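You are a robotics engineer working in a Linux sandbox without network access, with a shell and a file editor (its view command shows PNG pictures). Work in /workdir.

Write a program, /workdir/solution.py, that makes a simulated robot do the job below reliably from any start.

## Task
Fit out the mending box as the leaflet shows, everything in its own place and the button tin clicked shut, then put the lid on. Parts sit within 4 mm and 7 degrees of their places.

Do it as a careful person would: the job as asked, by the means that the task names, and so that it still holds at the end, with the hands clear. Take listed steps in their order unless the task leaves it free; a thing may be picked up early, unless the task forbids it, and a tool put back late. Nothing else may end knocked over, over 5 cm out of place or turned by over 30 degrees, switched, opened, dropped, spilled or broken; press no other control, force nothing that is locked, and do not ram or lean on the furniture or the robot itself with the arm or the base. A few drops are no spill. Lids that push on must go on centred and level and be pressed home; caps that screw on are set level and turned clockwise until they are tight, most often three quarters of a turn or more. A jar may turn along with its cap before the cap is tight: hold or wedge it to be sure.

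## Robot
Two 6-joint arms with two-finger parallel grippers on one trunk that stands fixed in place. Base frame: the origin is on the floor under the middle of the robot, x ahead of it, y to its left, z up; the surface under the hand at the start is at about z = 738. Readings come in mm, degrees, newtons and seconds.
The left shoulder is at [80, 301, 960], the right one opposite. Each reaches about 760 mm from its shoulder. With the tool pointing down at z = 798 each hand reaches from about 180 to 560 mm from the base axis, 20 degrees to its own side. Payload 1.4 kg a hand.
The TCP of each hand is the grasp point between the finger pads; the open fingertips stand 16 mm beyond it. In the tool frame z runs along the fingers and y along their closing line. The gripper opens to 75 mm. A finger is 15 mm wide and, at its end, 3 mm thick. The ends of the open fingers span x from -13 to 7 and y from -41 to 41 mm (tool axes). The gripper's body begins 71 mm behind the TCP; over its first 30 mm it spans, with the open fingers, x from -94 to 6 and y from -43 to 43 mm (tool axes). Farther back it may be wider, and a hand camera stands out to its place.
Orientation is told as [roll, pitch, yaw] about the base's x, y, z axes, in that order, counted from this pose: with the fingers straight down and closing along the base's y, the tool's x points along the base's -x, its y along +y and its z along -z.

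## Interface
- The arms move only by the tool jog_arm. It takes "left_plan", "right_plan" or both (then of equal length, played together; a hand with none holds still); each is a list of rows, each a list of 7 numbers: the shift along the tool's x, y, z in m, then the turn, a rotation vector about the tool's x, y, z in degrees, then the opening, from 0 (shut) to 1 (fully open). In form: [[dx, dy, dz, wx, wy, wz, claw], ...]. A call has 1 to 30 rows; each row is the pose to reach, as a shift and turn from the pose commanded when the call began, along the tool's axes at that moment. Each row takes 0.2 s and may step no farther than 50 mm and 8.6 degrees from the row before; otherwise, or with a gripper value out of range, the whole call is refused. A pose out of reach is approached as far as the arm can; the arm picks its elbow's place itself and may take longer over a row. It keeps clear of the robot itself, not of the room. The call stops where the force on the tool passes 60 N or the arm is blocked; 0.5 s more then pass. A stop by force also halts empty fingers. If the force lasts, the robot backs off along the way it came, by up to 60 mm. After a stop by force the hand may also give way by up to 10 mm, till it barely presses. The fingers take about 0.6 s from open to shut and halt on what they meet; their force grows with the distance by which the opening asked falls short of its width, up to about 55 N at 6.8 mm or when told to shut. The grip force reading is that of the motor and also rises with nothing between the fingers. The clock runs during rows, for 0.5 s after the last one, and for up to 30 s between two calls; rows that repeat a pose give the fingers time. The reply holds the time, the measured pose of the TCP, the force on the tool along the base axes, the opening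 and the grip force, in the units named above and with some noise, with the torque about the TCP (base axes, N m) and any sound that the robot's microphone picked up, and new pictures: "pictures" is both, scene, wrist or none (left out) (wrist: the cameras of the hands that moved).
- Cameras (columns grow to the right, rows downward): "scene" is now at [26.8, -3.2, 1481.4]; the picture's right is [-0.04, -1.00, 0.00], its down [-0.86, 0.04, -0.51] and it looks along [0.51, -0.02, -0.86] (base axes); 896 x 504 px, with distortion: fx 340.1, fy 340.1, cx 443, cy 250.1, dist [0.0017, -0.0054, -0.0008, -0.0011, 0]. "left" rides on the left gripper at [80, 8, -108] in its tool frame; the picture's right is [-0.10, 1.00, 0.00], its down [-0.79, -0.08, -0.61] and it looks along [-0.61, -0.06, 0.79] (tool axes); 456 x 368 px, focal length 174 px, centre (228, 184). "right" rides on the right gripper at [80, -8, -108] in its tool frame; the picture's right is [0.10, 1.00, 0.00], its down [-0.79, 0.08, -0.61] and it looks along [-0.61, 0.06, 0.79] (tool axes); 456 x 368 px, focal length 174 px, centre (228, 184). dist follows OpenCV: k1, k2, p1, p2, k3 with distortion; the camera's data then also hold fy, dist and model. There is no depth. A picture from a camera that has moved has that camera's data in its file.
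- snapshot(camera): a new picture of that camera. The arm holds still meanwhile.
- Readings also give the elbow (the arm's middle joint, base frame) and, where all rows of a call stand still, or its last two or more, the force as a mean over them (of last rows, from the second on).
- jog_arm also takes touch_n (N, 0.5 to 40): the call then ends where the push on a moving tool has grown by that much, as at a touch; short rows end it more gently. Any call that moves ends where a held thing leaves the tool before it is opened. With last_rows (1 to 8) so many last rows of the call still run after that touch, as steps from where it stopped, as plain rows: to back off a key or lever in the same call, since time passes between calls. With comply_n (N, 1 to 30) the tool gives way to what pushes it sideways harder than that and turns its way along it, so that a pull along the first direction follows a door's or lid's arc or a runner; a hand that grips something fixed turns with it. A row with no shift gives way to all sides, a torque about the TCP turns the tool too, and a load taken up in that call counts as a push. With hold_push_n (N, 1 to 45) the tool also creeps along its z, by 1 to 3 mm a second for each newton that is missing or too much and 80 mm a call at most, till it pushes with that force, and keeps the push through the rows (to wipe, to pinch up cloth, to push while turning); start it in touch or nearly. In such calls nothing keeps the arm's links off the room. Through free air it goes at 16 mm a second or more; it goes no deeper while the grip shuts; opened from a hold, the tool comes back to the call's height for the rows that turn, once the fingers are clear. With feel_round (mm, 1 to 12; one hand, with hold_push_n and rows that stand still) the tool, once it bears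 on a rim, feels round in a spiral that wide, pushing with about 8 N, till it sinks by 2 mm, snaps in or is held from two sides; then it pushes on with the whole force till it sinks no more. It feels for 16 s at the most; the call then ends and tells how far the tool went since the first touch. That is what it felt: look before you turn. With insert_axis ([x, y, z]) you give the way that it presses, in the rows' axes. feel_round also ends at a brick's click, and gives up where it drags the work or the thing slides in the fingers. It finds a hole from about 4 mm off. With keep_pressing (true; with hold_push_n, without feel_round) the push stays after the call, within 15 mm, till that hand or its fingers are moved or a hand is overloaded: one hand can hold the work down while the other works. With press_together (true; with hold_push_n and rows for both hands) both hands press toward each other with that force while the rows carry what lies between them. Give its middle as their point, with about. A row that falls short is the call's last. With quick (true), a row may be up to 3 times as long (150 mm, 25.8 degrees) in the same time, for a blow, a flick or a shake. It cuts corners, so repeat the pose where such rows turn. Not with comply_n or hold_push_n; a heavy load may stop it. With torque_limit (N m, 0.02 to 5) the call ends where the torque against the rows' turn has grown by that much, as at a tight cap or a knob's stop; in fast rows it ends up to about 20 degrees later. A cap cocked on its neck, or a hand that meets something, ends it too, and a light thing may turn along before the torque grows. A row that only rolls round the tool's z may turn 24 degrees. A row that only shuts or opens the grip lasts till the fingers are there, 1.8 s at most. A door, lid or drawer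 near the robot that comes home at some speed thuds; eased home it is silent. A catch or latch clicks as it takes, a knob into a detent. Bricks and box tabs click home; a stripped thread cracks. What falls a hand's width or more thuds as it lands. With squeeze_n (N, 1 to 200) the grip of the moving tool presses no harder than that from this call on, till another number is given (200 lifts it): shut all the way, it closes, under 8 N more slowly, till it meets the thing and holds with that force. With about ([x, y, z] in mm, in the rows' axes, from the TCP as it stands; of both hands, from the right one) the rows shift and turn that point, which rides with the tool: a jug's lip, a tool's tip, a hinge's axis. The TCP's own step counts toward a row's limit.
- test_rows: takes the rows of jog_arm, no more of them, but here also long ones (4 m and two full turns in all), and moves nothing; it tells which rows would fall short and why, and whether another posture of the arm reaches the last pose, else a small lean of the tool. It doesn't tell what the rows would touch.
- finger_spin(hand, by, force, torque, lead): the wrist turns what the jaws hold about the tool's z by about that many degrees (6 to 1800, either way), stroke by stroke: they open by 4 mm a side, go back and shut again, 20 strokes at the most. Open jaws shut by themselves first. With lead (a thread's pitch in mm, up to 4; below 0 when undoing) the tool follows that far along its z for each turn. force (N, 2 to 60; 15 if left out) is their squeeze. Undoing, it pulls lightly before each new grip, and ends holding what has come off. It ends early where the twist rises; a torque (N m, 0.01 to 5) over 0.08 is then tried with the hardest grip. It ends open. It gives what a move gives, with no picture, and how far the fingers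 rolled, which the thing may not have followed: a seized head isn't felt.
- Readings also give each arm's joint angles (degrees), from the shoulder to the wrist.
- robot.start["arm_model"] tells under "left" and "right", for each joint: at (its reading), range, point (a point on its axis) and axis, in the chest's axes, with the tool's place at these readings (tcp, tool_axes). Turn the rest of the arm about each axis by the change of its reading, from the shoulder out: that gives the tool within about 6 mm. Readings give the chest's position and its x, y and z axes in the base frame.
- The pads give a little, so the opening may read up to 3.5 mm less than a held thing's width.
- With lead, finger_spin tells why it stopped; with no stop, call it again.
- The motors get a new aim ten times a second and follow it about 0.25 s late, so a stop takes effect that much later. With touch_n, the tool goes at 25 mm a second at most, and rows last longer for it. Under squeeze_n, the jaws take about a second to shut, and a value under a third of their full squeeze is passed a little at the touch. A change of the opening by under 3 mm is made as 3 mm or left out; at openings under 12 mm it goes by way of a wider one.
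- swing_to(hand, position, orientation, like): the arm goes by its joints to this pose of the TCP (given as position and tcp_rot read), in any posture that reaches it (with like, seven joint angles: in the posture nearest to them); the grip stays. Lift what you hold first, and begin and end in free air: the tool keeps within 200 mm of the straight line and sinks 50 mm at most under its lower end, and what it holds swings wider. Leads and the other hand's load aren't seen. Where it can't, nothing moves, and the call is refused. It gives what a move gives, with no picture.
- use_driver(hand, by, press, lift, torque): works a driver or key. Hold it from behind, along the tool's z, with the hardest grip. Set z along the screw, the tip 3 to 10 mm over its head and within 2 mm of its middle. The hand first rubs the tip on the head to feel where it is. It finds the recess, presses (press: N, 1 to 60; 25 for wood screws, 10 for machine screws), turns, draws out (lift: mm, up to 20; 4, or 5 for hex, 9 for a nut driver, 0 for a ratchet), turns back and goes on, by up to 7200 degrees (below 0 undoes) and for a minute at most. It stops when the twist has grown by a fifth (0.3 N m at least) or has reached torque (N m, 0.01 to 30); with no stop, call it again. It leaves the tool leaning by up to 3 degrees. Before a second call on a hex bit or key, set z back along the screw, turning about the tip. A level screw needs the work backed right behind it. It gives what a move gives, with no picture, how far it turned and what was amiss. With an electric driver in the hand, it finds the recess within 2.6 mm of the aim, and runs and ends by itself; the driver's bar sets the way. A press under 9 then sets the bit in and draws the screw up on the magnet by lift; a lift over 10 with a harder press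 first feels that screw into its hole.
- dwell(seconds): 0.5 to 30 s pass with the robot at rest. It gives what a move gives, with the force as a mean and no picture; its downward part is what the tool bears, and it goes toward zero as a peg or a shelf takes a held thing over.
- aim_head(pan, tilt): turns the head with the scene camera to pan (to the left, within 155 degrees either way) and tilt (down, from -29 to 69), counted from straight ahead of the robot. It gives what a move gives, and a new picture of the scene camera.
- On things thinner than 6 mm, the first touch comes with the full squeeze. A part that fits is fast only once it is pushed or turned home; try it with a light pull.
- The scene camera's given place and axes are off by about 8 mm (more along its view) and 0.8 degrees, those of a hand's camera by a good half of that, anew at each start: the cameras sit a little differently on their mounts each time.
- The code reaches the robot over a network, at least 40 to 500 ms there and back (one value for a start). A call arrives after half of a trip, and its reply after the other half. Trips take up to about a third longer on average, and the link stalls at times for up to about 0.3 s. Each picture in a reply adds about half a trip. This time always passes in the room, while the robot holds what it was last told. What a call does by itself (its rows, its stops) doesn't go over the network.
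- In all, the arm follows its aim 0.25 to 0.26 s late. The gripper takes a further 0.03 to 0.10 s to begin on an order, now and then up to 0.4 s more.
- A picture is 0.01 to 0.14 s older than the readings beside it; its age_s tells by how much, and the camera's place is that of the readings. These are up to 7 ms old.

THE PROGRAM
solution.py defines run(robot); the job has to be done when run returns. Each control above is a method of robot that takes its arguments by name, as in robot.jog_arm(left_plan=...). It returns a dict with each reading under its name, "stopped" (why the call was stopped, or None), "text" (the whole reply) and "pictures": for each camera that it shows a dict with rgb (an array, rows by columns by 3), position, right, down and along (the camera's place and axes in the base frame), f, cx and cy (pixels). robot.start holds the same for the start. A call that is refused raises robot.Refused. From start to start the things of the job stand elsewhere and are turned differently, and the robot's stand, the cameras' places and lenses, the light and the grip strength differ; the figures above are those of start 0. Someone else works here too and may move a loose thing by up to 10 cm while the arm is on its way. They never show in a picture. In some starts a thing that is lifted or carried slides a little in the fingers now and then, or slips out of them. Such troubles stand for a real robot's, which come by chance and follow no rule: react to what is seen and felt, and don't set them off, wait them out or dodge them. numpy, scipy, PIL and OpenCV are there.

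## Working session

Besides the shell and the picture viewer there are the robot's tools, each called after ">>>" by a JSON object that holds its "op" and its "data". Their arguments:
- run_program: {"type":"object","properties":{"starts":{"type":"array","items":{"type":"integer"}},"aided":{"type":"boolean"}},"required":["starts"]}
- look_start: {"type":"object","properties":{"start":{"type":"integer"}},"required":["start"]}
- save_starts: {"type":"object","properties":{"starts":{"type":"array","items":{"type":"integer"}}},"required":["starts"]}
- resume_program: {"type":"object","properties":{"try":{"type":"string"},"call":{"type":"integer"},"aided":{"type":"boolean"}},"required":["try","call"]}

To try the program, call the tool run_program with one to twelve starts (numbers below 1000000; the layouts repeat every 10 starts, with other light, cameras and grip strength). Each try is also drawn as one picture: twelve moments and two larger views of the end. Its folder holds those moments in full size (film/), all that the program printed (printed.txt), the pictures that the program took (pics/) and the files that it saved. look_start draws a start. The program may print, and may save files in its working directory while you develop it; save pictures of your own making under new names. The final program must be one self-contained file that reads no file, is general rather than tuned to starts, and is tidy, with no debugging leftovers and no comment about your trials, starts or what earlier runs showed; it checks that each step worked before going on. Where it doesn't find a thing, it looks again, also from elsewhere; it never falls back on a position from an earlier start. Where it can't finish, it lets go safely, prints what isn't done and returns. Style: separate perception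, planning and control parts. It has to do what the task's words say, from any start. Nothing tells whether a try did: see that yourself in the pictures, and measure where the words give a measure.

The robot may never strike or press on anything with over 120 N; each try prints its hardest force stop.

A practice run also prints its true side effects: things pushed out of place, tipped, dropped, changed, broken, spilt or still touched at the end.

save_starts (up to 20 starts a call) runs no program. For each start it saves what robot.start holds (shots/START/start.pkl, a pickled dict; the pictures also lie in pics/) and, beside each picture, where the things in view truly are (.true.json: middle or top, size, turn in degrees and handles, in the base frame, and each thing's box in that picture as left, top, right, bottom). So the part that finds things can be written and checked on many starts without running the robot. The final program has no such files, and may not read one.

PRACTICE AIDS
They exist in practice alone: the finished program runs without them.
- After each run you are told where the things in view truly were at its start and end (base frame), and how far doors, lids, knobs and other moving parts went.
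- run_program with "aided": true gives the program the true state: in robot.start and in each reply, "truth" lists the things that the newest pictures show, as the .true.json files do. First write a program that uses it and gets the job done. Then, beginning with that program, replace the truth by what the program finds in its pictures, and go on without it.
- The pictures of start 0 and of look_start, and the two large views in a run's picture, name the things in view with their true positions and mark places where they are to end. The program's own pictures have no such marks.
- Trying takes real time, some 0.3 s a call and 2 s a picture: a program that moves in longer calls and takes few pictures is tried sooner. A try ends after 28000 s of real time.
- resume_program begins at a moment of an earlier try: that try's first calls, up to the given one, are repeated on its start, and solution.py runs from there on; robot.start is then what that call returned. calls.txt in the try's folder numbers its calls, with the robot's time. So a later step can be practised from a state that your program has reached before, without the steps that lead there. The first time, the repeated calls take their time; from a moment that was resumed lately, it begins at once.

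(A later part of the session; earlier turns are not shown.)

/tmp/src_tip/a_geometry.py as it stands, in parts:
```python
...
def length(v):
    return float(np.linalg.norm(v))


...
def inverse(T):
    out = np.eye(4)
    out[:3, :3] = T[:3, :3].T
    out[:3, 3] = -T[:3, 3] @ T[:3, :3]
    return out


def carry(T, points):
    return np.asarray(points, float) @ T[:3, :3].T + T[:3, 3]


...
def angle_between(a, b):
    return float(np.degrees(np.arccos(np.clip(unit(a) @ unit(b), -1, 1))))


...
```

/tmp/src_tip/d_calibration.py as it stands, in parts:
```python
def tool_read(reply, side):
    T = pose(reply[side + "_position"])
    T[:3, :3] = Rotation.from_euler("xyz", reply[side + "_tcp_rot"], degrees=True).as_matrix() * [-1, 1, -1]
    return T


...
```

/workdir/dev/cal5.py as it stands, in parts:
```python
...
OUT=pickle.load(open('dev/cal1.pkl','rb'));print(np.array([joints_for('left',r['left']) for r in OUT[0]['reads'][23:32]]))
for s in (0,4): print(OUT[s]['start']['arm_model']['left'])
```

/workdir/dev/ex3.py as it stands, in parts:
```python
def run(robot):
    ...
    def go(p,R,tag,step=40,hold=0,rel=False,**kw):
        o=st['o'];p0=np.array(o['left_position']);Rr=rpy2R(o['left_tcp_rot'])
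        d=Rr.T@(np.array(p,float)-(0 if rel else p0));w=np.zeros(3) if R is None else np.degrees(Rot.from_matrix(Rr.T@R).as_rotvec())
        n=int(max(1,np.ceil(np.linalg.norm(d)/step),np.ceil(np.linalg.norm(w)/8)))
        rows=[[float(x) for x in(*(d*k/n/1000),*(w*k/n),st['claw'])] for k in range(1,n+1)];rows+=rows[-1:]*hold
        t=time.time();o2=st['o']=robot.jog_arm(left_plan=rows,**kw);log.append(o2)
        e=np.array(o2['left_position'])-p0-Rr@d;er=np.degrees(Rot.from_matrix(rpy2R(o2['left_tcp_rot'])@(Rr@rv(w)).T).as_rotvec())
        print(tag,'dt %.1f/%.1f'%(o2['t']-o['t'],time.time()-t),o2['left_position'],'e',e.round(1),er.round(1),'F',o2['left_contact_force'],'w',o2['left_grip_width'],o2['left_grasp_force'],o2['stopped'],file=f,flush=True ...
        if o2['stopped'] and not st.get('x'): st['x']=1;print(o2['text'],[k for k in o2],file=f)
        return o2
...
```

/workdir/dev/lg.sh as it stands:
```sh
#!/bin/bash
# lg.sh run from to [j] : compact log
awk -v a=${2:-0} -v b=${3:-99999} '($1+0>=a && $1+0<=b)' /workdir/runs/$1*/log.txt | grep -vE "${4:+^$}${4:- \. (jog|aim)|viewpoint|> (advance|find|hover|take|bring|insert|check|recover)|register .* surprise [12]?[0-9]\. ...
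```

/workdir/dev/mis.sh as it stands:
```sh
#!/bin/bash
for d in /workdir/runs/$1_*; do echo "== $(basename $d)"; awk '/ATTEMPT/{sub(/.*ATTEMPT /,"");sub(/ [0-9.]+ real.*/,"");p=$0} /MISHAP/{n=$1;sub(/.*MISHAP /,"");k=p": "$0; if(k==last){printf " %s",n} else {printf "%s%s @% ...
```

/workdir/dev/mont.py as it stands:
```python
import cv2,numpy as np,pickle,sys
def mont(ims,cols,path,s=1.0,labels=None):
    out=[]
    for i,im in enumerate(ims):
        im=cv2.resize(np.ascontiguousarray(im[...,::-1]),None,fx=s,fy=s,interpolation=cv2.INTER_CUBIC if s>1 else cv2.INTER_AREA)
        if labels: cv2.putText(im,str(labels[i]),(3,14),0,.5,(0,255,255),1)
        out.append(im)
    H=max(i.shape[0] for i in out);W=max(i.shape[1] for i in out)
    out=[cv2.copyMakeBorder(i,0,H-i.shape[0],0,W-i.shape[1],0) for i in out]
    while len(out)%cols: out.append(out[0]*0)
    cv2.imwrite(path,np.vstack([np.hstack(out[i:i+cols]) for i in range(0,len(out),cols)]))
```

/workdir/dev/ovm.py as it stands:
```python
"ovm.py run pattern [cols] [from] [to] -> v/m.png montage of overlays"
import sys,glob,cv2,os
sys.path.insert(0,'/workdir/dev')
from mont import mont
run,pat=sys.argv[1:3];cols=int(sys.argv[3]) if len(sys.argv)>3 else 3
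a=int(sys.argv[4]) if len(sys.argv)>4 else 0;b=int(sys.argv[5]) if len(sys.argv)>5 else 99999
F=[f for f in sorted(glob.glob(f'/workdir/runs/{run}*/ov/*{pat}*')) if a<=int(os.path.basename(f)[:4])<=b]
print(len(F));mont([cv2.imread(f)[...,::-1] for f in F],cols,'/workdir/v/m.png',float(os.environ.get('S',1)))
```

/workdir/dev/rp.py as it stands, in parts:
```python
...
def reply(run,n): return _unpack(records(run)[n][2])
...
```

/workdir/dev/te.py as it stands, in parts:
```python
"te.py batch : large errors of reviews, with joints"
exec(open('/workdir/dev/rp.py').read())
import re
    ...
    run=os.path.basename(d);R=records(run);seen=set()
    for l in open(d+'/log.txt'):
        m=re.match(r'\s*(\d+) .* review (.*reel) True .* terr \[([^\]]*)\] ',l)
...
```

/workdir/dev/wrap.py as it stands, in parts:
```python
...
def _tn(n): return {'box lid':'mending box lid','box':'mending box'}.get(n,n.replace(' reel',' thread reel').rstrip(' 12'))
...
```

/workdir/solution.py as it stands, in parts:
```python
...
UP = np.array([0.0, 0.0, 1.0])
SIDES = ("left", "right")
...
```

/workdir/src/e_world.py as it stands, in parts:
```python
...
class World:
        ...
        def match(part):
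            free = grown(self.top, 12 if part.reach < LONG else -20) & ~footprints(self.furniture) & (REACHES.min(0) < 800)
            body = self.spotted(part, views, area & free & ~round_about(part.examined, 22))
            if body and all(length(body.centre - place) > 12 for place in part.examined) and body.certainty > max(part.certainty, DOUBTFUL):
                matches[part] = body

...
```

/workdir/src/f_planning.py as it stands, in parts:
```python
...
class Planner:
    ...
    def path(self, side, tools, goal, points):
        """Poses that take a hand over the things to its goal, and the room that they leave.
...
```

```bash
cd /workdir && dev/mis.sh 028 | cut -c1-170
```

```text
== 028_start10
black reel: take it is no longer where it was @190
purple needle case: bring it cannot be put down as it is held @433 434 435
box lid: check the box was not where it had been @898
box lid: find the box was not where it had been @919
[box lid] real 2102 cpu 257
== 028_start11
gold thimble: insert it has shifted in the fingers by more than the arm can make up for @513
tin lid: take the fingers met something @683
box lid: advance the box was not where it had been @873
box lid: check the box was not where it had been @892
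box lid: inspect the box was not where it had been @917
box lid: check the box was not where it had been @935
[blue reel, box lid] real 2151 cpu 283
== 028_start12
blue reel: hover it is no longer where it was @416 424
blue reel: take it is no longer where it was @445 470 499 555
11 left real 1317 cpu 179
== 028_start13
green needle case: insert it has shifted in the fingers by more than the arm can make up for @483
[] real 2056 cpu 223
== 028_start14
red reel: take it is no longer where it was @284
red reel: find it was not found @495 557
red reel: hover it is no longer where it was @582
red reel: find it was not found @651 712
11 left real 1914 cpu 251
== 028_start15
green reel: take it is no longer where it was @181
box lid: insert the box was not where it had been @880 928 981 1039 1095
[box lid] real 3167 cpu 288
== 028_start16
TypeError: 'NoneType' object is not subscriptable
18 left real 517 cpu 84
== 028_start17
TypeError: 'NoneType' object is not subscriptable
18 left real 504 cpu 86
== 028_start18
long divider: insert it has shifted in the fingers by more than the arm can make up for @92
long divider: bring it cannot be put down as it is held @93 94
gold thimble: advance it does not sit in its place @663
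gold thimble: find it was not found @725 781
7 left real 2051 cpu 241
== 028_start19
long divider: dip it has shifted in the fingers by more than the arm can make up for @71
long divider: bring it cannot be put down as it is held @72 73
short divider 1: insert it does not go into its holder @319
short divider 1: bring it cannot be put down as it is held @320 321
18 left real 1006 cpu 148
```

```bash
cd /workdir && X="path" W=210 dev/lg.sh 028_start18 60 110; echo; X="path" W=210 dev/lg.sh 028_start19 50 90
```

```text
61 lower -0.7
62 review long divider True [352.5 -179.9 771.2] tilt 0 cert 0.40 terr [-1.5 0.1 -0.8]
63 lower -0.1
65 put cost 1.4 [442 55 790] tilt 15 onward 0.0 tilt 0
68 in_hand long divider agr 0.75 moved(tool) [0.9 0.3 0.4 -0 -0.1 -0] off seat [1.2 -1.6 78.4 0.3 -0.1 -0.2]  [-1.4 -1.4 -2]
70 in_hand long divider agr 0.82 moved(tool) [2.4 -0 -1.7 -0 0.1 -0] off seat [-1.2 -4.5 47.5 0 0.1 0]  [-1.7 -3.2 -1]
72 in_hand long divider agr 0.76 moved(tool) [-0.1 -0 -0.1 -0 0 0] off seat [0.2 0.7 48.5 0.3 -0.2 0.1]  [-2.4 -4.1 -0.9]
72 > dip
78 in_hand long divider agr 0.78 moved(tool) [-0.2 -0.3 0.4 0 -0.5 0.1] off seat [4.7 7.8 33.8 2.6 -0.7 0.2]  [-2 -3.8 -1.6]
80 lower 33.8
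83 lower 29.8
87 lower 22.5
90 lower 22.1
92 in_hand long divider agr 0.63 moved(tool) [-4.9 0.5 1.9 -0.3 -9.9 -0.2] off seat [0.6 5.4 67.2 8.9 -1.6 0.4]  [-1.5 -3.3 -1.4]
92 MISHAP insert it has shifted in the fingers by more than the arm can make up for
93 put cost inf None
93 MISHAP bring it cannot be put down as it is held
94 put cost inf None
94 MISHAP bring it cannot be put down as it is held
101 lower 48.2
103 ATTEMPT long divider 1.0 real 543 cpu 84
107 review long divider True [414.7 37.2 818.4] tilt 2 cert 0.23 terr [-1.3 0.2 -0.6]
109 review long divider True [415.3 37.4 818.5] tilt 1 cert 0.31 terr [-0.7 0.4 -0.5]
109 review short divider 1 True [401.4 -165.8 771.4] tilt 0 cert 0.42 terr [-1.6 -2.8 -0.6]
109 review short divider 2 True [323.4 -115.1 771.4] tilt 0 cert 0.38 terr [-1.6 -1.1 -0.6]
109 review box lid True [322.1 -296.8 782.6] tilt 0 cert 0.22 terr [-1.9 -1.8 -0.4]
109 search_for SilThi:15 ButTin:21
109 search_for SilThi:15 ButTin:21
109 pick long divider cost 1.9 left [415 37 835] tilt 1 width 3 stations 1

50 review long divider True [567.7 -146.7 764.2] tilt 0 cert 0.25 terr [-2.3 -1.7 -3.8]
50 review short divider 1 True [533.9 -96.9 764.7] tilt 0 cert 0.10 terr [21.9 3.1 -3.3]
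50 review short divider 2 True [610.1 -110.3 764.3] tilt 0 cert 0.45 terr [-1.9 -1.3 -3.7]
50 review box lid True [590.6 -255.3 774.7] tilt 0 cert 0.31 terr [-0.4 -3.3 -5.3]
50 search_for ShoDiv1:10!22 BlaRee:21
50 pick long divider cost 12.1 right [489 -162 785] tilt 30 width 4 stations 1
52 review long divider True [568.7 -145.6 764.8] tilt 0 cert 0.34 terr [-1.3 -0.6 -3.2]
60 lower -0.1
61 review long divider True [568.2 -143.8 765] tilt 0 cert 0.19 terr [-1.8 1.2 -3]
62 lower -0.0
64 put cost 3.0 [460 127 790] tilt 31 onward 0.0 tilt 0
69 in_hand long divider agr 0.62 moved(tool) [-2.4 -1.3 -0.5 0 -0.1 -0] off seat [-0.6 -1.1 74.6 -0.5 0.4 0.4]  [1.2 0.7 -2.7]
71 in_hand long divider agr 0.80 moved(tool) [-0.2 -0 1.1 0 -0.2 0] off seat [-0.4 -1.4 45.8 -0.7 0.3 0.1]  [1.3 0.6 -3.5]
71 > dip
71 MISHAP dip it has shifted in the fingers by more than the arm can make up for
72 put cost inf None
72 MISHAP bring it cannot be put down as it is held
73 put cost inf None
73 MISHAP bring it cannot be put down as it is held
81 lower 17.7
83 ATTEMPT long divider 1.0 real 487 cpu 87
87 register left agr 0.76 surprise 54.5 box [539.6 121.9 736.8 10.8]
87 review long divider True [506.5 101.1 804.1] tilt 6 cert 0.27 terr [0.5 1.1 -1.9]
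89 review long divider True [507.5 100.9 803.5] tilt 6 cert 0.39 terr [1.5 0.9 -2.5]
89 review short divider 1 True [511.9 -99.2 764.8] tilt 0 cert 0.32 terr [-0.1 0.8 -3.2]
89 review short divider 2 True [612.2 -107.5 765.2] tilt 0 cert 0.36 terr [0.2 1.5 -2.8]
89 search_for BlaRee:21
89 search_for BlaRee:21
89 pick long divider cost 1.8 left [508 101 816] tilt 16 width 4 stations 1
```

```bash
cd /workdir && X="path" W=210 dev/lg.sh 028_start18 68 92 j | grep -E "jog|register"; cat dev/wrap.py | head -60
```

```text
68  jog lr 1 {'pictures': 'wrist'} [443.2, 60.4, 874.1] F [-1.7, -1.3, 0.7] w 3.1 
68 register left agr 0.81 surprise 5.2 box [423.8 60.5 745.2 -99.6]
68 register right agr 0.82 surprise 5.8 box [423.8 60.5 745.2 -99.6]
69  jog r 3 [441.2, 61.1, 842.4] F [1.9, 0.4, -0.9] w 3.1 
70  jog lr 1 {'pictures': 'wrist'} [441.2, 61.0, 842.3] F [1.3, 1.0, -0.5] w 3.1 
70 register left agr 0.83 surprise 1.6 box [423.8 60.5 745.2 -99.6]
70 register right agr 0.81 surprise 8.5 box [423.8 60.5 745.2 -99.6]
71  jog r 1 [442.3, 66.0, 842.8] F [-1.1, -1.6, -0.4] w 3.1 
72  jog lr 1 {'pictures': 'wrist'} [442.3, 66.0, 842.9] F [-1.2, -1.6, -0.1] w 3.1 
72 register left agr 0.83 surprise 0.9 box [423.8 60.5 745.2 -99.6]
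72 register right agr 0.82 surprise 5.7 box [423.8 60.5 745.2 -99.6]
73  jog r 1 [441.6, 67.1, 840.4] F [1.3, 1.2, -0.3] w 3.1 
74  jog r 22 [441.9, 66.1, 833.4] F [-2.4, -3.0, -0.6] w 3.1 
75  jog r 1 [441.8, 63.9, 832.6] F [2.3, 3.0, 0.0] w 3.1 
76  jog r 22 [444.2, 66.3, 829.8] F [-1.0, -2.1, 4.1] w 3.1 
77  jog r 1 [446.1, 71.3, 827.6] F [-1.1, -2.5, 4.6] w 3.1 
78  jog lr 1 {'pictures': 'wrist'} [446.1, 71.4, 827.6] F [-2.4, -2.3, 2.5] w 3.1 
78 register left agr 0.79 surprise 1.7 box [423.8 60.5 745.2 -99.6]
78 register right agr 0.81 surprise 28.4 box [423.8 60.5 745.2 -99.6]
79  jog r 1 [445.4, 70.7, 823.9] F [-1.4, -1.8, 4.1] w 3.1 
80  jog r 1 [445.4, 70.8, 824.4] F [-0.4, -2.4, 3.2] w 3.1 
81  jog r 22 [443.4, 68.7, 822.3] F [-0.4, -0.7, 0.7] w 3.1 
82  jog r 1 [443.9, 68.5, 819.9] F [-0.3, -3.0, 5.1] w 3.1 
83  jog r 1 [444.5, 67.8, 819.6] F [1.3, 0.6, 4.0] w 3.1 
84  jog r 22 [443.8, 67.5, 818.6] F [0.0, -0.6, 2.3] w 3.1 
85  jog r 1 [442.9, 67.7, 814.5] F [0.4, 0.6, 6.4] w 3.1 
86  jog r 1 [443.2, 67.3, 813.6] F [0.9, 1.5, 10.9] w 3.1 
87  jog r 1 [443.0, 66.8, 814.7] F [1.7, 1.3, 4.5] w 3.1 
88  jog r 22 [443.4, 65.8, 813.9] F [-2.2, -2.3, 4.2] w 3.1 
89  jog r 1 [442.5, 65.9, 813.2] F [1.4, 1.5, 12.6] w 3.1 
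90  jog r 1 [442.8, 66.0, 813.8] F [-1.5, -2.5, 3.9] w 3.1 
91  jog r 5 [442.0, 65.9, 861.8] F [-2.2, -3.1, -0.7] w 3.1 
92  jog lr 1 {'pictures': 'wrist'} [442.2, 66.0, 862.6] F [-1.6, -1.1, -1.6] w 3.1 
92 register left agr 0.79 surprise 0.9 box [423.7 60.4 745.2 -99.5]
92 register right agr 0.80 surprise 5.5 box [423.7 60.5 745.2 -99.6]


# ---------------- DEV WRAPPER ----------------
import os,sys,time,pickle,traceback,io
np.set_printoptions(suppress=True,linewidth=220,precision=1)
cv2.setNumThreads(1)
_G=globals()
class _P(pickle.Pickler):
    def persistent_id(s,o):
        if isinstance(o,type) and _G.get(o.__name__) is o and o.__module__==Body.__module__: return o.__name__
        if o is PLATFORM: return 'PLATFORM'
class _U(pickle.Unpickler):
    def persistent_load(s,n): return _G[n]
class D: bad=0;n=0;log=None;depth=0;truth={};job=None;t0=time.time();pics=True;rt=0;fresh={}
def LOG(*a): print(f'{D.n:4d} {D.rt:5.0f}s '+' '*D.depth,*a,file=D.log,flush=True)
def _tn(n): return {'box lid':'mending box lid','box':'mending box'}.get(n,n.replace(' reel',' thread reel').rstrip(' 12'))
def _st(p):
    if p is None or p.T is None: return 'None'
    L=D.truth.get(_tn(p.name),[]);s=f'{p.centre.round(1)} tilt {angle_between(p.T[:3,2],UP):.0f} cert {p.certainty:.2f}'
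    if L: s+=f" terr {min((p.centre-t['centre'] for t in L),key=length).round(1)}"+('' if D.fresh[_tn(p.name)]==D.n else '(old)')
    return s
def _pack(o):
    o=dict(o);o['pictures']={c:{**p,'rgb':cv2.imencode('.png',np.asarray(p['rgb']),[cv2.IMWRITE_PNG_COMPRESSION,1])[1]} for c,p in (o.get('pictures') or {}).items()};return o
def _unpack(o):
    o=dict(o);o['pictures']={c:{**p,'rgb':cv2.imdecode(p['rgb'],1)} for c,p in o['pictures'].items()};return o
def _seen(name,kw,o):
    D.n+=1;D.rt=o['t'];T={}
    for t in o.get('truth') or []: T.setdefault(t['name'],[]).append(t);D.fresh[t['name']]=D.n
    D.truth.update(T)
    sides=[c for c in SIDES if c+'_plan' in kw];c=sides[-1] if sides else 'left'
    extra=[l for l in o['text'].split('\n') if not l.startswith(('t:','left_','right_','chest','head','left joints allow','right joints allow','pictures','truth')) and 'pics/' not in l]
    LOG('.',name[:3],''.join(x[0] for x in sides),len(kw.get(c+'_plan',[])),{k:(np.round(v,2).tolist() if isinstance(v,list) else v) for k,v in kw.items() if '_plan' not in k} or '',o[c+'_position'],'F',o[c+'_contact_force'],'w',o[c+'_grip_width'],' | '.join(extra).replace('the force on the tool changed by as much as was asked; the commanded pose now lies on the row\'s line, as far along as the tool got','touch')[:400])
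class Rec:
    def __init__(s,r): s.r,s.start,s.Refused,s.f=r,r.start,r.Refused,open('rec.pkl','wb');pickle.dump((D.n,'start',{},_pack(r.start)),s.f)
    def __getattr__(s,name):
        def call(**kw):
            if os.path.exists('/workdir/STOP') or time.time()-D.t0>MAXT: raise KeyboardInterrupt
            o=getattr(s.r,name)(**kw);_seen(name,kw,o);pickle.dump((D.n,name,kw,_pack(o)),s.f);s.f.flush();return o
        return call
def _ov(tag,body,views,world):
    if not D.pics or body is None or body.T is None or not views: return
    ims=[]
    for v in views[-3:]:
        c=v.project(body.centre).clip(0,v.size);r=float(np.clip(1.5*body.reach*v.f/length(body.centre-v.eye),30,190));s=150/r
        M=np.array([[s,0,150-c[0]*s],[0,s,150-c[1]*s]]);im=cv2.warpAffine(np.clip(v.rgb*1.15,0,255).astype(np.uint8),M,(300,300),flags=cv2.INTER_CUBIC)
        w=body.outward(body.edges(v.eye)[0]);w=w[v.sees(w,[body]+world.fixed()+world.known(body)+v.hands,.3)]
        for p in v.project(w): cv2.circle(im,tuple(np.int32((M@[*p,1])*16).tolist()),10,(0,255,255),-1,cv2.LINE_AA,4)
        ims.append(im)
    im=np.hstack(ims)[...,::-1].copy();cv2.putText(im,f'{D.n} {tag} {body.name}',(3,14),0,.5,(0,255,255),1)
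    os.makedirs('ov',exist_ok=True);cv2.imwrite(f"ov/{D.n:04d}_{tag}_{body.name.replace(' ','_')}.jpg",im)
def _hook(cls,name,after=None,before=None):
    f=getattr(cls,name)
    def g(s,*a,**k):
        if before: before(s,*a,**k)
        t=time.process_time();D.depth+=1
        try: r=f(s,*a,**k)
        except Mishap as e:
            if not hasattr(e,'told'): e.told=1;LOG('MISHAP',name,e);D.bad+=1
            raise
        finally: D.depth-=1
```

```bash
cd /workdir && S=0.9 python dev/ovm.py 028_start18 held 2 70 92
```

```text
4
```

View /workdir/v/m.png

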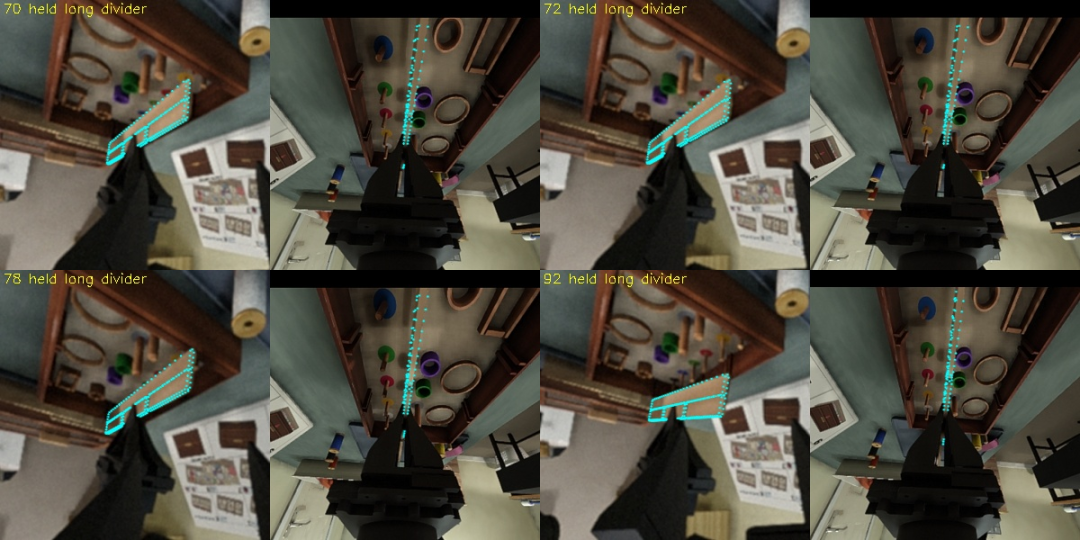

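```bash
cd /workdir && X="path|search_for" W=190 dev/lg.sh 028_start18 628 690; python - <<'E'
exec(open('/workdir/dev/rp.py').read())
r=reply('028_start18',0)
for j in r['arm_model']['left']['joints'] if 'joints' in r['arm_model']['left'] else [r['arm_model']['left']]: print(j)
E
```

```text
632 in_hand gold thimble agr 0.45 moved(tool) [8.9 0.4 3.9 -0.1 27.3 -0.1] off seat [-114.7 -310.9 51.2 -47.7 -46.2 2.2] own-only 0 [-1.9 1.4 -3.6]
632 put cost 8.3 [430 158 798] tilt 32 onward 0.0 tilt 0
637 in_hand gold thimble agr 0.54 moved(tool) [-2.6 -0.6 1.7 0 -0 0] off seat [-2.1 -2.1 46.5 -0.2 0.2 -0.2]  [0.2 2.2 -3.1]
639 in_hand gold thimble agr 0.51 moved(tool) [-0.7 0.2 1.5 0 -0 0] off seat [-0.7 -0.3 24.9 -0 0.2 -0.2]  [0.6 2 -4.6]
642 lower 20.8
645 lower 16.8
649 lower 10.5
653 lower 7.1
656 seen_through 0.41 agr 0.42
656 check_seat gold thimble False off [7.4 3.7 5.4 1.8 -2.7 0.7] [446 166.7 797.8] tilt 3 cert 0.46 terr [-9 -5.3 -2.2]
658 seen_through 0.54 agr 0.18
658 check_seat gold thimble False off [7.4 3.8 5.4 1.8 -2.7 0.7] [446 166.7 797.8] tilt 3 cert 0.46 terr [-9 -5.3 -2.2]
660 seen_through 0.73 agr 0.28
660 check_seat gold thimble False off [7.4 3.7 5.4 1.8 -2.7 0.7] [446 166.7 797.8] tilt 3 cert 0.46 terr [-9 -5.3 -2.2]
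663 seen_through 0.53 agr 0.27
663 check_seat gold thimble False off [7.3 3.7 5.4 1.8 -2.7 0.7] [446 166.7 797.8] tilt 3 cert 0.46 terr [-9 -5.3 -2.2]
663 MISHAP advance it does not sit in its place
663 ATTEMPT gold thimble 1.0 real 1796 cpu 209
665 review gold thimble True [444.4 133.5 763.2] tilt 94 cert 0.16 terr [-10.6 -38.5 -36.8]
667 review gold thimble False None
{'at': [3.42, -2.61, 0.01, 100.08, 82.65, 90.13, 3.39], 'range': [[-148.0, 173.0], [-88.0, 118.0], [0.0, 0.0], [2.0, 175.0], [-88.0, 88.0], [2.0, 178.0], [-118.0, 118.0]], 'point': [[60.0, 300.0, -40.9], [80.0, 298.8, 0.0], [80.0, 298.8, 0.0], [68.0, 299.5, 263.7], [318.2, 284.5, 291.4], [357.5, 282.2, 217.3], [318.0, 284.6, 182.1]], 'axis': [[0.0, 0.0, -1.0], [0.0597, 0.9982, 0.0], [0.0, 0.0, 0.0], [0.0597, 0.9982, 0.0], [0.0597, 0.9982, 0.0], [0.9982, -0.0597, -0.0022], [0.0021, -0.0024, 1.0]], 'slides': [False, False, False, False, False, False, False], 'tcp': [273.7, 285.0, 51.1], 'tool_axes': [[-1.0, 0.0006, 0.0021], [0.0006, 1.0, 0.0024], [-0.0021, 0.0024, -1.0]]}
```

```bash
cd /workdir && X="path|search_for" W=190 dev/lg.sh 028_start18 600 632;  S=0.9 python dev/ovm.py 028_start18 "gold" 2 622 660
```

```text
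604 lower 5.0
607 seen_through 0.07 agr 0.73
607 check_seat green needle case True off [-1.4 0 -0.1 0.2 1.9 -0] [424 79.2 784.5] tilt 2 cert 0.46 terr [-2 0.2 -0.5]
607 ATTEMPT gold thimble 0 real 1602 cpu 196
609 review gold thimble True [435.7 272.7 761.8] tilt 0 cert 0.43 terr [0.7 -0.3 -0.2]
609 review button tin True [521.9 296 773.3] tilt 0 cert 0.25
609 pick gold thimble cost 3.4 left [434 274 771] tilt 15 width 17 stations 1
611 review gold thimble True [434.3 273.1 761.8] tilt 0 cert 0.45 terr [-0.7 0.1 -0.2]
619 lower -0.8
620 review gold thimble True [434.6 273.1 762.4] tilt 0 cert 0.46 terr [-0.4 0.1 0.4]
621 lower -0.4
623 put cost 1.9 [437 164 802] tilt 15 onward 0.0 tilt 0
626 in_hand gold thimble agr 0.61 moved(tool) [-11.4 -0.2 -3.8 -0.2 -74.5 -0.1] off seat [10.2 -0.7 57.5 -3.1 -74.3 -0.1]  [0.6 -0.6 -1.6]
626 put cost inf None
626 put cost 16.4 [316 -140 769] tilt 34 onward 13.8 tilt 94
632 in_hand gold thimble agr 0.45 moved(tool) [8.9 0.4 3.9 -0.1 27.3 -0.1] off seat [-114.7 -310.9 51.2 -47.7 -46.2 2.2] own-only 0 [-1.9 1.4 -3.6]
632 put cost 8.3 [430 158 798] tilt 32 onward 0.0 tilt 0
7
```

View /workdir/v/m.png

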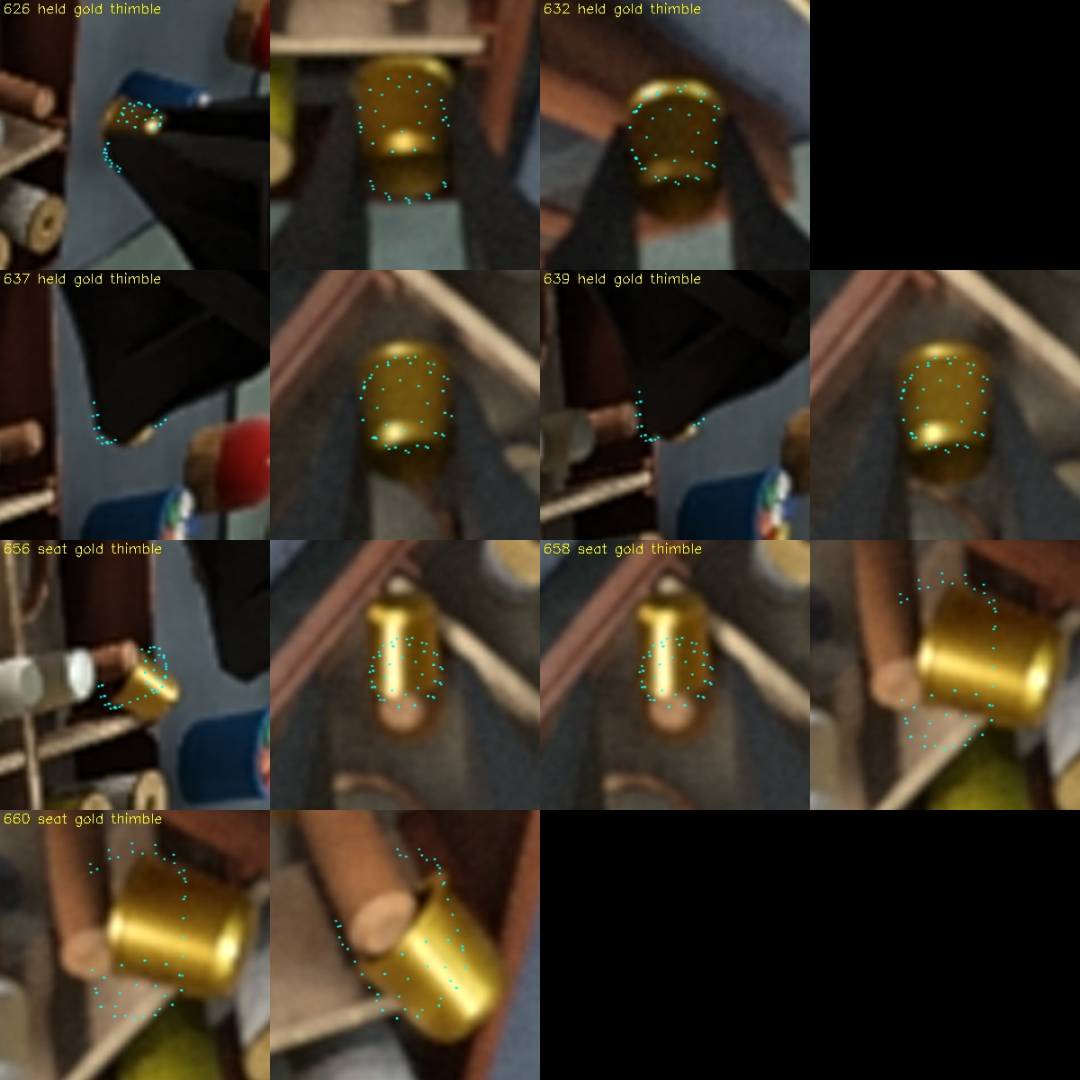

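```bash
cd /workdir && python - <<'E'
exec(open('/workdir/dev/rp.py').read())
for n in (620,626,632,637,639,656,658,663):
    r=reply('028_start18',n)
    for t in r['truth']:
        if t['name']=='gold thimble': print(n,{k:v for k,v in t.items() if k not in('box','name')}, r['left_tcp_rot'], r['left_grip_width'])
E
```

```text
620 {'centre': [435.0, 273.0, 762.0], 'size': [19.0, 18.0, 21.0], 'yaw': -115.0, 'tilt': 0, 'foot_top_z': [752.0, 773.0]} [0.9, -14.3, -47.0] 37.0
626 {'centre': [439.0, 164.0, 844.0], 'size': [19.0, 18.0, 21.0], 'yaw': -73.0, 'tilt': 0, 'foot_top_z': [833.0, 855.0]} [0.7, -14.8, -4.4] 16.5
632 {'centre': [320.0, -142.0, 841.0], 'size': [19.0, 18.0, 21.0], 'yaw': -117.0, 'tilt': 19, 'foot_top_z': [827.0, 854.0]} [1.2, -34.7, -46.8] 16.5
637 {'centre': [437.0, 159.0, 842.0], 'size': [19.0, 18.0, 21.0], 'yaw': 138.0, 'tilt': 47, 'foot_top_z': [826.0, 857.0]} [-0.8, 32.6, -146.8] 16.5
639 {'centre': [438.0, 161.0, 822.0], 'size': [19.0, 18.0, 21.0], 'yaw': 138.0, 'tilt': 47, 'foot_top_z': [807.0, 838.0]} [-1.1, 32.8, -146.9] 16.5
656 {'centre': [455.0, 172.0, 800.0], 'size': [19.0, 18.0, 21.0], 'yaw': 143.0, 'tilt': 59, 'foot_top_z': [783.0, 816.0]} [-1.3, 34.6, -146.8] 24.6
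658 {'centre': [455.0, 172.0, 800.0], 'size': [19.0, 18.0, 21.0], 'yaw': 143.0, 'tilt': 59, 'foot_top_z': [783.0, 816.0]} [5.4, -45.1, -67.8] 75.0
663 {'centre': [455.0, 172.0, 800.0], 'size': [19.0, 18.0, 21.0], 'yaw': 143.0, 'tilt': 59, 'foot_top_z': [783.0, 816.0]} [25.7, -40.6, -119.4] 75.0
```

```bash
cd /workdir && cat > dev/slips.py <<'E'
exec(open('/workdir/dev/rp.py').read())
import re
for d in sorted(glob.glob(f'/workdir/runs/{sys.argv[1]}*')):
    run=os.path.basename(d);L=open(d+'/log.txt').read().split('\n');cur=None;holds=[]
    for l in L:
        if '> take' in l: cur={'ns':[],'name':None};holds.append(cur)
        m=re.match(r'\s*(\d+)\s+\d+s\s+(review|in_hand) (.*?) (True|agr)',l)
        if m and cur is not None:
            if m[2]=='review' and not cur['ns']: cur['ns']=[int(m[1])];cur['name']=m[3]
            elif m[2]=='in_hand': cur['ns'].append(int(m[1]))
    out=[]
    for h in holds:
        P=[]
        for n in h['ns']:
            r=reply(run,n);ts=[t for t in r['truth'] if t['name']==_tn(h['name'])]
            if not ts: continue
            t,side=min(((t,s) for t in ts for s in SIDES),key=lambda o:length(np.subtract(o[0]['centre'],r[o[1]+'_position']))+1000*(r[o[1]+'_grip_width']>74 and n!=h['ns'][0]))
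            T=tool_read(r,side);P.append((n,carry(inverse(T),t['centre']),t['tilt'],T))
        if len(P)>1:
            up=P[0][3][2,:3]
            dev=[(n,(p-P[0][1]).round().astype(int).tolist(),round(t-P[0][2]-angle_between(T[:3,:3]@up,UP))) for n,p,t,T in P[1:]]
            if max(length(x[1]) for x in dev)>4 or (max(abs(x[2]) for x in dev)>4 and P[0][2]<10): print(run[-2:],h['name'],P[0][2],' '.join(f'{n}{p}{t}'.replace(' ','') for n,p,t in dev[:5]))
    print(run,len(holds))
E
python dev/slips.py 028
```

```text
10 long divider 0 66[4,2,-5]-1 68[4,2,-6]-2 74[4,1,-5]-1
10 short divider 1 0 111[0,-5,-2]-1 113[-1,-5,-3]-1 119[-1,-3,-2]-1
10 short divider 2 0 159[2,0,2]-1 161[3,0,2]-1 167[2,-2,4]0
10 red reel 0 211[0,-1,-7]-2 213[-1,-1,-6]-3
10 green reel 0 245[7,1,-2]-1 247[7,2,-3]-1
10 blue reel 0 279[4,-2,-5]-1 281[6,-1,-6]0
10 yellow reel 0 315[6,-2,-3]-2 317[6,-1,-2]-1
10 white reel 0 353[2,-4,-3]-2 355[2,-4,-3]-3
10 black reel 0 395[-1,5,4]-1 397[-2,6,4]-1
10 purple needle case 109 433[4,-3,0]-35
10 silver thimble 94 488[4,8,4]-185 490[4,7,4]-185 492[4,7,3]-161
10 green needle case 0 524[-4,6,0]-2 526[-4,6,0]-3
10 gold thimble 93 558[3,1,-3]-1
10 gold thimble 93 589[-1,5,3]-181 591[-2,4,3]-181
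10 purple needle case 90 631[2,9,-5]-181 633[2,9,-5]-182 635[1,9,-4]-182 643[3,10,-4]-182 645[2,11,-4]-183
10 box lid 0 863[5,0,-1]-1 865[5,0,-1]-1
028_start10 22
11 long divider 1 66[5,2,5]-3 68[5,1,5]-4 74[6,0,5]-4
11 short divider 1 0 110[-6,-2,-6]-2 112[-7,-2,-6]-1 118[-6,-1,-6]-1
11 short divider 2 0 150[2,4,0]-1 152[3,4,0]-1 158[2,2,1]-1
11 red reel 0 189[-2,-5,-1]-2 191[-2,-5,-2]-2
11 green reel 0 225[1,-4,2]1 227[1,-4,2]1
11 yellow reel 0 295[-3,-1,-1]-3 297[-4,-1,-2]-3
11 black reel 0 372[4,-7,0]0 374[2,-6,2]-4
11 purple needle case 0 419[6,-5,-1]-1 421[5,-6,-1]-2
11 silver thimble 93 454[-8,2,2]0
11 green needle case 0 480[1,-4,0]1 482[1,-3,-1]1
11 gold thimble 0 511[-3,1,0]-2 513[-2,2,0]3 517[-5,7,2]4 522[0,-3,2]2
11 silver thimble 93 553[6,2,-9]-187 555[7,2,-9]-177
11 gold thimble 0 591[-2,3,0]-1 593[-2,3,-1]-1 595[-1,4,-2]1
11 pin cushion 0 629[0,-4,-1]0
11 box lid 0 841[5,-1,7]0 843[6,-2,8]-1
028_start11 22
12 long divider 0 67[-20,7,13]-4 72[-20,7,13]-3 74[-5,0,2]-2 76[-11,3,7]-2 78[-9,3,6]-4
12 short divider 1 0 118[9,1,2]-2 120[8,0,2]-2 126[9,1,2]0 141[9,1,2]-2 143[9,2,1]-2
12 short divider 2 0 179[5,4,0]-2 181[4,3,0]-1 187[3,2,1]-2
12 black reel 0 219[-3,5,3]-1 221[-4,6,3]-1
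12 green reel 0 253[2,3,2]0 255[2,4,2]0
12 red reel 0 287[-4,3,-5]-1 289[-5,3,-6]-1
12 white reel 90 359[-5,-4,1]-2
028_start12 13
13 long divider 0 64[9,-1,3]-2 66[10,-2,3]-3 72[10,-3,3]-2
13 short divider 1 0 105[-3,-6,4]-1 107[-3,-6,3]-1 113[-4,-6,4]-1
13 short divider 2 0 148[-2,-4,2]-2 150[-3,-5,2]-2 156[-4,-5,3]-2
13 black reel 0 191[-6,3,-2]-2 193[-6,3,-1]-3
13 yellow reel 0 333[5,1,0]-2 335[5,1,0]-2
13 silver thimble 0 448[-3,6,-1]-1 450[-2,6,-1]0
13 green needle case 0 479[-1,3,1]-2 481[-2,2,2]-1 483[-2,2,2]-1 489[3,5,0]1 491[3,3,-1]0
13 gold thimble 94 524[3,2,2]0
13 gold thimble 93 556[3,-4,4]-187 558[3,-4,4]-186 560[0,-7,4]-168 562[3,-6,5]-187
13 green needle case 0 600[3,4,-1]-3 602[3,4,0]-2
13 pin cushion 0 633[-5,2,-2]0 635[-6,2,-3]0
13 box lid 0 811[7,-8,5]5 813[5,-8,6]-5 815[6,-8,6]-7
028_start13 21
14 long divider 0 68[13,-16,-6]-6 70[13,-17,-7]-7 76[13,-16,-7]-7
14 short divider 1 0 112[-53,-43,16]-2 114[-54,-42,17]-3 120[-54,-41,16]-1
14 short divider 2 0 156[10,-5,1]1 158[10,-3,0]-5 164[8,-4,-2]-4 178[11,-4,2]-5 180[11,-5,1]-5
14 black reel 0 234[9,3,-10]-9 236[8,4,-11]-8 238[9,4,-11]-7
14 green reel 0 305[-9,1,-1]-5 307[-8,1,-2]-5
14 blue reel 0 343[3,1,-1]-6 345[3,1,-1]-5
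14 yellow reel 0 377[-11,9,1]-5 379[-11,9,1]-5
14 white reel 0 414[0,4,0]-4 416[-2,4,-1]-4
028_start14 9
15 long divider 0 72[-1,6,1]-1 74[0,6,1]-2 80[2,6,0]-1
15 short divider 1 0 110[4,4,2]0 112[4,4,2]-1 118[3,3,3]1
15 short divider 2 0 150[1,4,1]-1 152[2,4,1]-1 158[2,3,2]0
15 red reel 0 201[5,0,-1]-1 203[5,1,-2]0
15 blue reel 0 234[8,-2,1]0
15 yellow reel 0 268[-1,-4,-3]-1 270[-1,-5,-3]0
15 blue reel 0 304[1,-1,-1]-5 306[0,-1,0]-5
15 white reel 0 342[1,-1,4]0 344[-1,2,3]-1
15 black reel 0 379[0,2,-1]-2 382[-15,-1,2]-3 384[-16,-2,1]-4
15 black reel 0 415[-2,-5,-6]-2 417[-2,-5,-6]-2
15 green reel 0 458[7,7,6]-4 460[6,10,6]-4
15 purple needle case 0 496[7,10,2]0 498[6,10,3]-2
15 green needle case 0 558[10,1,1]-2 560[10,1,1]-2
15 gold thimble 93 595[2,1,-6]-185 597[1,-2,-5]-183 599[2,0,-5]-181 601[2,1,-6]-180
15 silver thimble 0 637[-5,5,5]-3 639[-4,5,4]-2
15 pin cushion 0 673[1,5,1]0 675[0,6,1]0
15 box lid 0 870[2,6,3]-2 883[1,0,2]1
15 box lid 0 918[1,6,2]-1 931[2,-1,0]4 933[3,0,0]-1
15 box lid 0 971[-3,7,0]-1 984[-2,-1,-1]1
15 box lid 0 1029[3,7,3]-1 1042[5,1,1]7 1044[5,2,-1]-2
15 box lid 0 1085[-2,5,2]-2 1098[-1,-2,0]1
028_start15 27
028_start16 1
17 long divider 0 67[9,1,2]-2 69[8,2,3]-1 75[8,2,2]-2
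028_start17 1
18 long divider 0 68[7,3,1]-2 70[9,3,0]-2 72[8,2,0]-2 78[7,2,-1]0 92[6,3,1]7
18 long divider 1 126[-2,1,3]-1 128[0,2,3]-1 134[-3,2,3]2 136[-3,1,4]1 138[-3,2,4]2
18 short divider 1 0 210[-1,-6,-4]0 212[-1,-5,-5]0 218[-1,-3,-5]0
18 red reel 0 289[-4,-1,-5]0 291[-4,-1,-7]0
18 black reel 0 328[3,-5,-2]0 330[3,-4,-2]0
18 blue reel 0 399[0,-3,-3]-1 401[1,-4,-4]0
18 yellow reel 0 434[-4,-1,-2]0 436[-4,-1,-1]-1
18 purple needle case 0 506[6,2,-5]0 508[6,3,-5]0 510[6,3,-5]0
18 silver thimble 93 561[5,7,-6]-180 563[4,7,-5]-180
18 green needle case 0 596[0,4,0]-2 598[0,5,-1]-1
18 gold thimble 0 626[2,2,1]-1 632[7,4,3]-1 637[0,-2,3]0 639[0,-2,3]0
028_start18 14
19 long divider 6 110[0,0,-1]-10 112[0,0,-1]-12 118[-1,2,0]-10
19 short divider 2 0 152[3,-1,3]0 154[3,-1,2]-2 160[3,0,4]0
19 short divider 1 0 193[1,0,5]-1 195[2,0,5]-2 197[0,1,5]-2 203[1,0,4]-3 210[2,0,5]-4
028_start19 4
```

```bash
cd /workdir && cat > dev/slips.py <<'E'
exec(open('/workdir/dev/rp.py').read())
import re
tot=0
for d in sorted(glob.glob(f'/workdir/runs/{sys.argv[1]}*')):
    run=os.path.basename(d)
    for l in open(d+'/log.txt'):
        m=re.match(r'\s*(\d+)\s+\d+s\s+in_hand (.*?) agr (\S+) moved\(tool\) \[(.*?)\] off seat \[(.*?)\].*\[(.*?)\]',re.sub(r'\[\S+s\]','',l))
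        if 'in_hand NONE' in l: print(run[4:],l.split()[0],'NONE')
        if not m: continue
        tot+=1;mv=np.array(m[4].split(),float);off=np.array(m[5].split(),float)
        if length(mv[:3])>float(sys.argv[2]) or length(mv[3:])>float(sys.argv[3]):
            t=[t for t in reply(run,int(m[1])).get('truth',[]) if t['name']==_tn(m[2])]
            print(run[9:],m[1],m[2],m[3],*mv.round().astype(int),'| offtilt',round(length(off[3:5])),'true',t and t[0]['tilt'],'terr',*np.array(m[6].split(),float).round().astype(int))
print(tot)
E
python dev/slips.py 028 4 3.5
```

```text
10 433 purple needle case 0.61 0 -1 -4 0 -6 0 | offtilt 84 true 90 terr -1 1 5
10 490 silver thimble 0.42 -3 0 1 0 -13 0 | offtilt 13 true 3 terr 3 0 3
10 558 gold thimble 0.76 -2 0 4 0 -10 0 | offtilt 85 true 94 terr -4 4 2
10 633 purple needle case 0.64 1 0 -6 0 4 0 | offtilt 3 true 0 terr -2 3 3
10 823 tape measure 0.57 4 0 -4 0 0 0 | offtilt 1 true [] terr 469 -35 790
11 372 black reel 0.76 -2 0 -5 0 3 0 | offtilt 3 true 2 terr 0 -2 0
11 511 gold thimble 0.55 2 -1 0 1 6 0 | offtilt 6 true 0 terr 0 -2 0
11 513 gold thimble 0.57 -16 0 0 0 -80 0 | offtilt 79 true 6 terr 3 -3 -1
11 517 gold thimble 0.68 16 1 1 0 76 0 | offtilt 18 true 21 terr 1 0 5
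11 553 silver thimble 0.65 -2 1 0 0 -6 0 | offtilt 6 true 1 terr -1 -3 2
11 593 gold thimble 0.50 2 -1 -1 0 20 0 | offtilt 20 true 0 terr 2 -2 1
start11 631 NONE
start11 662 NONE
11 708 tin lid 0.63 -1 0 -1 0 -4 0 | offtilt 4 true [] terr 481 46 807
12 67 long divider 0.59 -3 1 9 0 0 0 | offtilt 0 true 0 terr 9 -15 -4
12 72 long divider 0.69 -6 -1 -3 0 0 0 | offtilt 1 true 1 terr 2 -1 -1
12 74 long divider 0.75 8 0 -6 0 0 0 | offtilt 0 true 1 terr 2 0 1
12 287 red reel 0.72 -4 2 -2 0 0 0 | offtilt 0 true 0 terr 1 0 1
13 448 silver thimble 0.63 1 0 -2 0 5 0 | offtilt 5 true 0 terr 0 1 -1
13 479 green needle case 0.58 0 0 1 1 -6 0 | offtilt 6 true 0 terr -1 2 -4
13 481 green needle case 0.43 -2 0 4 0 0 0 | offtilt 0 true 6 terr 0 2 -7
13 483 green needle case 0.60 -35 0 -16 0 -38 0 | offtilt 38 true 6 terr 15 -4 -2
13 489 green needle case 0.68 18 0 11 0 24 0 | offtilt 23 true 44 terr -2 -2 -9
13 491 green needle case 0.66 19 1 1 0 22 0 | offtilt 22 true 21 terr 0 1 -3
13 524 gold thimble 0.45 0 0 0 0 -4 0 | offtilt 98 true 95 terr 1 1 -2
13 558 gold thimble 0.52 0 0 -2 0 -9 0 | offtilt 9 true 1 terr -2 1 1
13 560 gold thimble 0.65 2 0 0 0 11 0 | offtilt 11 true 10 terr -2 3 -1
13 770 tape measure 0.56 -1 1 0 -1 11 0 | offtilt 11 true [] terr 323 -53 855
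13 811 box lid 0.77 -5 0 1 0 -6 0 | offtilt 6 true 6 terr 1 2 -3
14 234 black reel 0.69 -1 0 -6 0 0 0 | offtilt 0 true 0 terr 4 2 -1
14 236 black reel 0.67 2 0 -4 0 0 0 | offtilt 0 true 1 terr 4 1 2
15 379 black reel 0.68 -9 -1 3 0 0 0 | offtilt 0 true 0 terr 1 -1 0
15 382 black reel 0.70 3 0 -10 0 0 0 | offtilt 0 true 0 terr -6 -4 2
15 496 purple needle case 0.64 2 1 -4 0 0 0 | offtilt 5 true 5 terr 0 0 1
start15 531 NONE
15 595 gold thimble 0.61 -4 0 6 0 -1 0 | offtilt 1 true 0 terr 9 1 0
15 637 silver thimble 0.60 0 -3 1 0 8 0 | offtilt 8 true 1 terr 2 0 -1
15 735 tin lid 0.67 -4 -1 3 0 0 0 | offtilt 0 true [] terr 424 -108 835
15 931 box lid 0.66 2 0 -1 0 5 0 | offtilt 7 true 6 terr 4 -1 0
15 1042 box lid 0.67 7 0 -3 0 7 0 | offtilt 9 true 8 terr 0 -1 1
18 92 long divider 0.63 -5 0 2 0 -10 0 | offtilt 9 true 9 terr -2 -3 -1
18 134 long divider 0.75 0 1 -5 0 0 0 | offtilt 1 true 5 terr -1 4 4
18 144 long divider 0.78 -2 0 1 0 -4 0 | offtilt 4 true 6 terr -1 4 2
18 289 red reel 0.68 -3 0 -4 0 0 0 | offtilt 0 true 1 terr -2 0 -1
18 506 purple needle case 0.66 3 0 -5 0 0 0 | offtilt 0 true 2 terr -1 2 2
18 626 gold thimble 0.61 -11 0 -4 0 -74 0 | offtilt 74 true 0 terr 1 -1 -2
18 632 gold thimble 0.45 9 0 4 0 27 0 | offtilt 66 true 19 terr -2 1 -4
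19 279 short divider 1 0.80 -3 0 3 0 0 0 | offtilt 2 true 1 terr -3 6 -5
19 286 short divider 1 0.65 5 0 -2 0 0 0 | offtilt 1 true 1 terr 0 2 -4
19 298 short divider 1 0.63 4 -1 -5 0 0 0 | offtilt 2 true 5 terr 2 -1 -11
343
```

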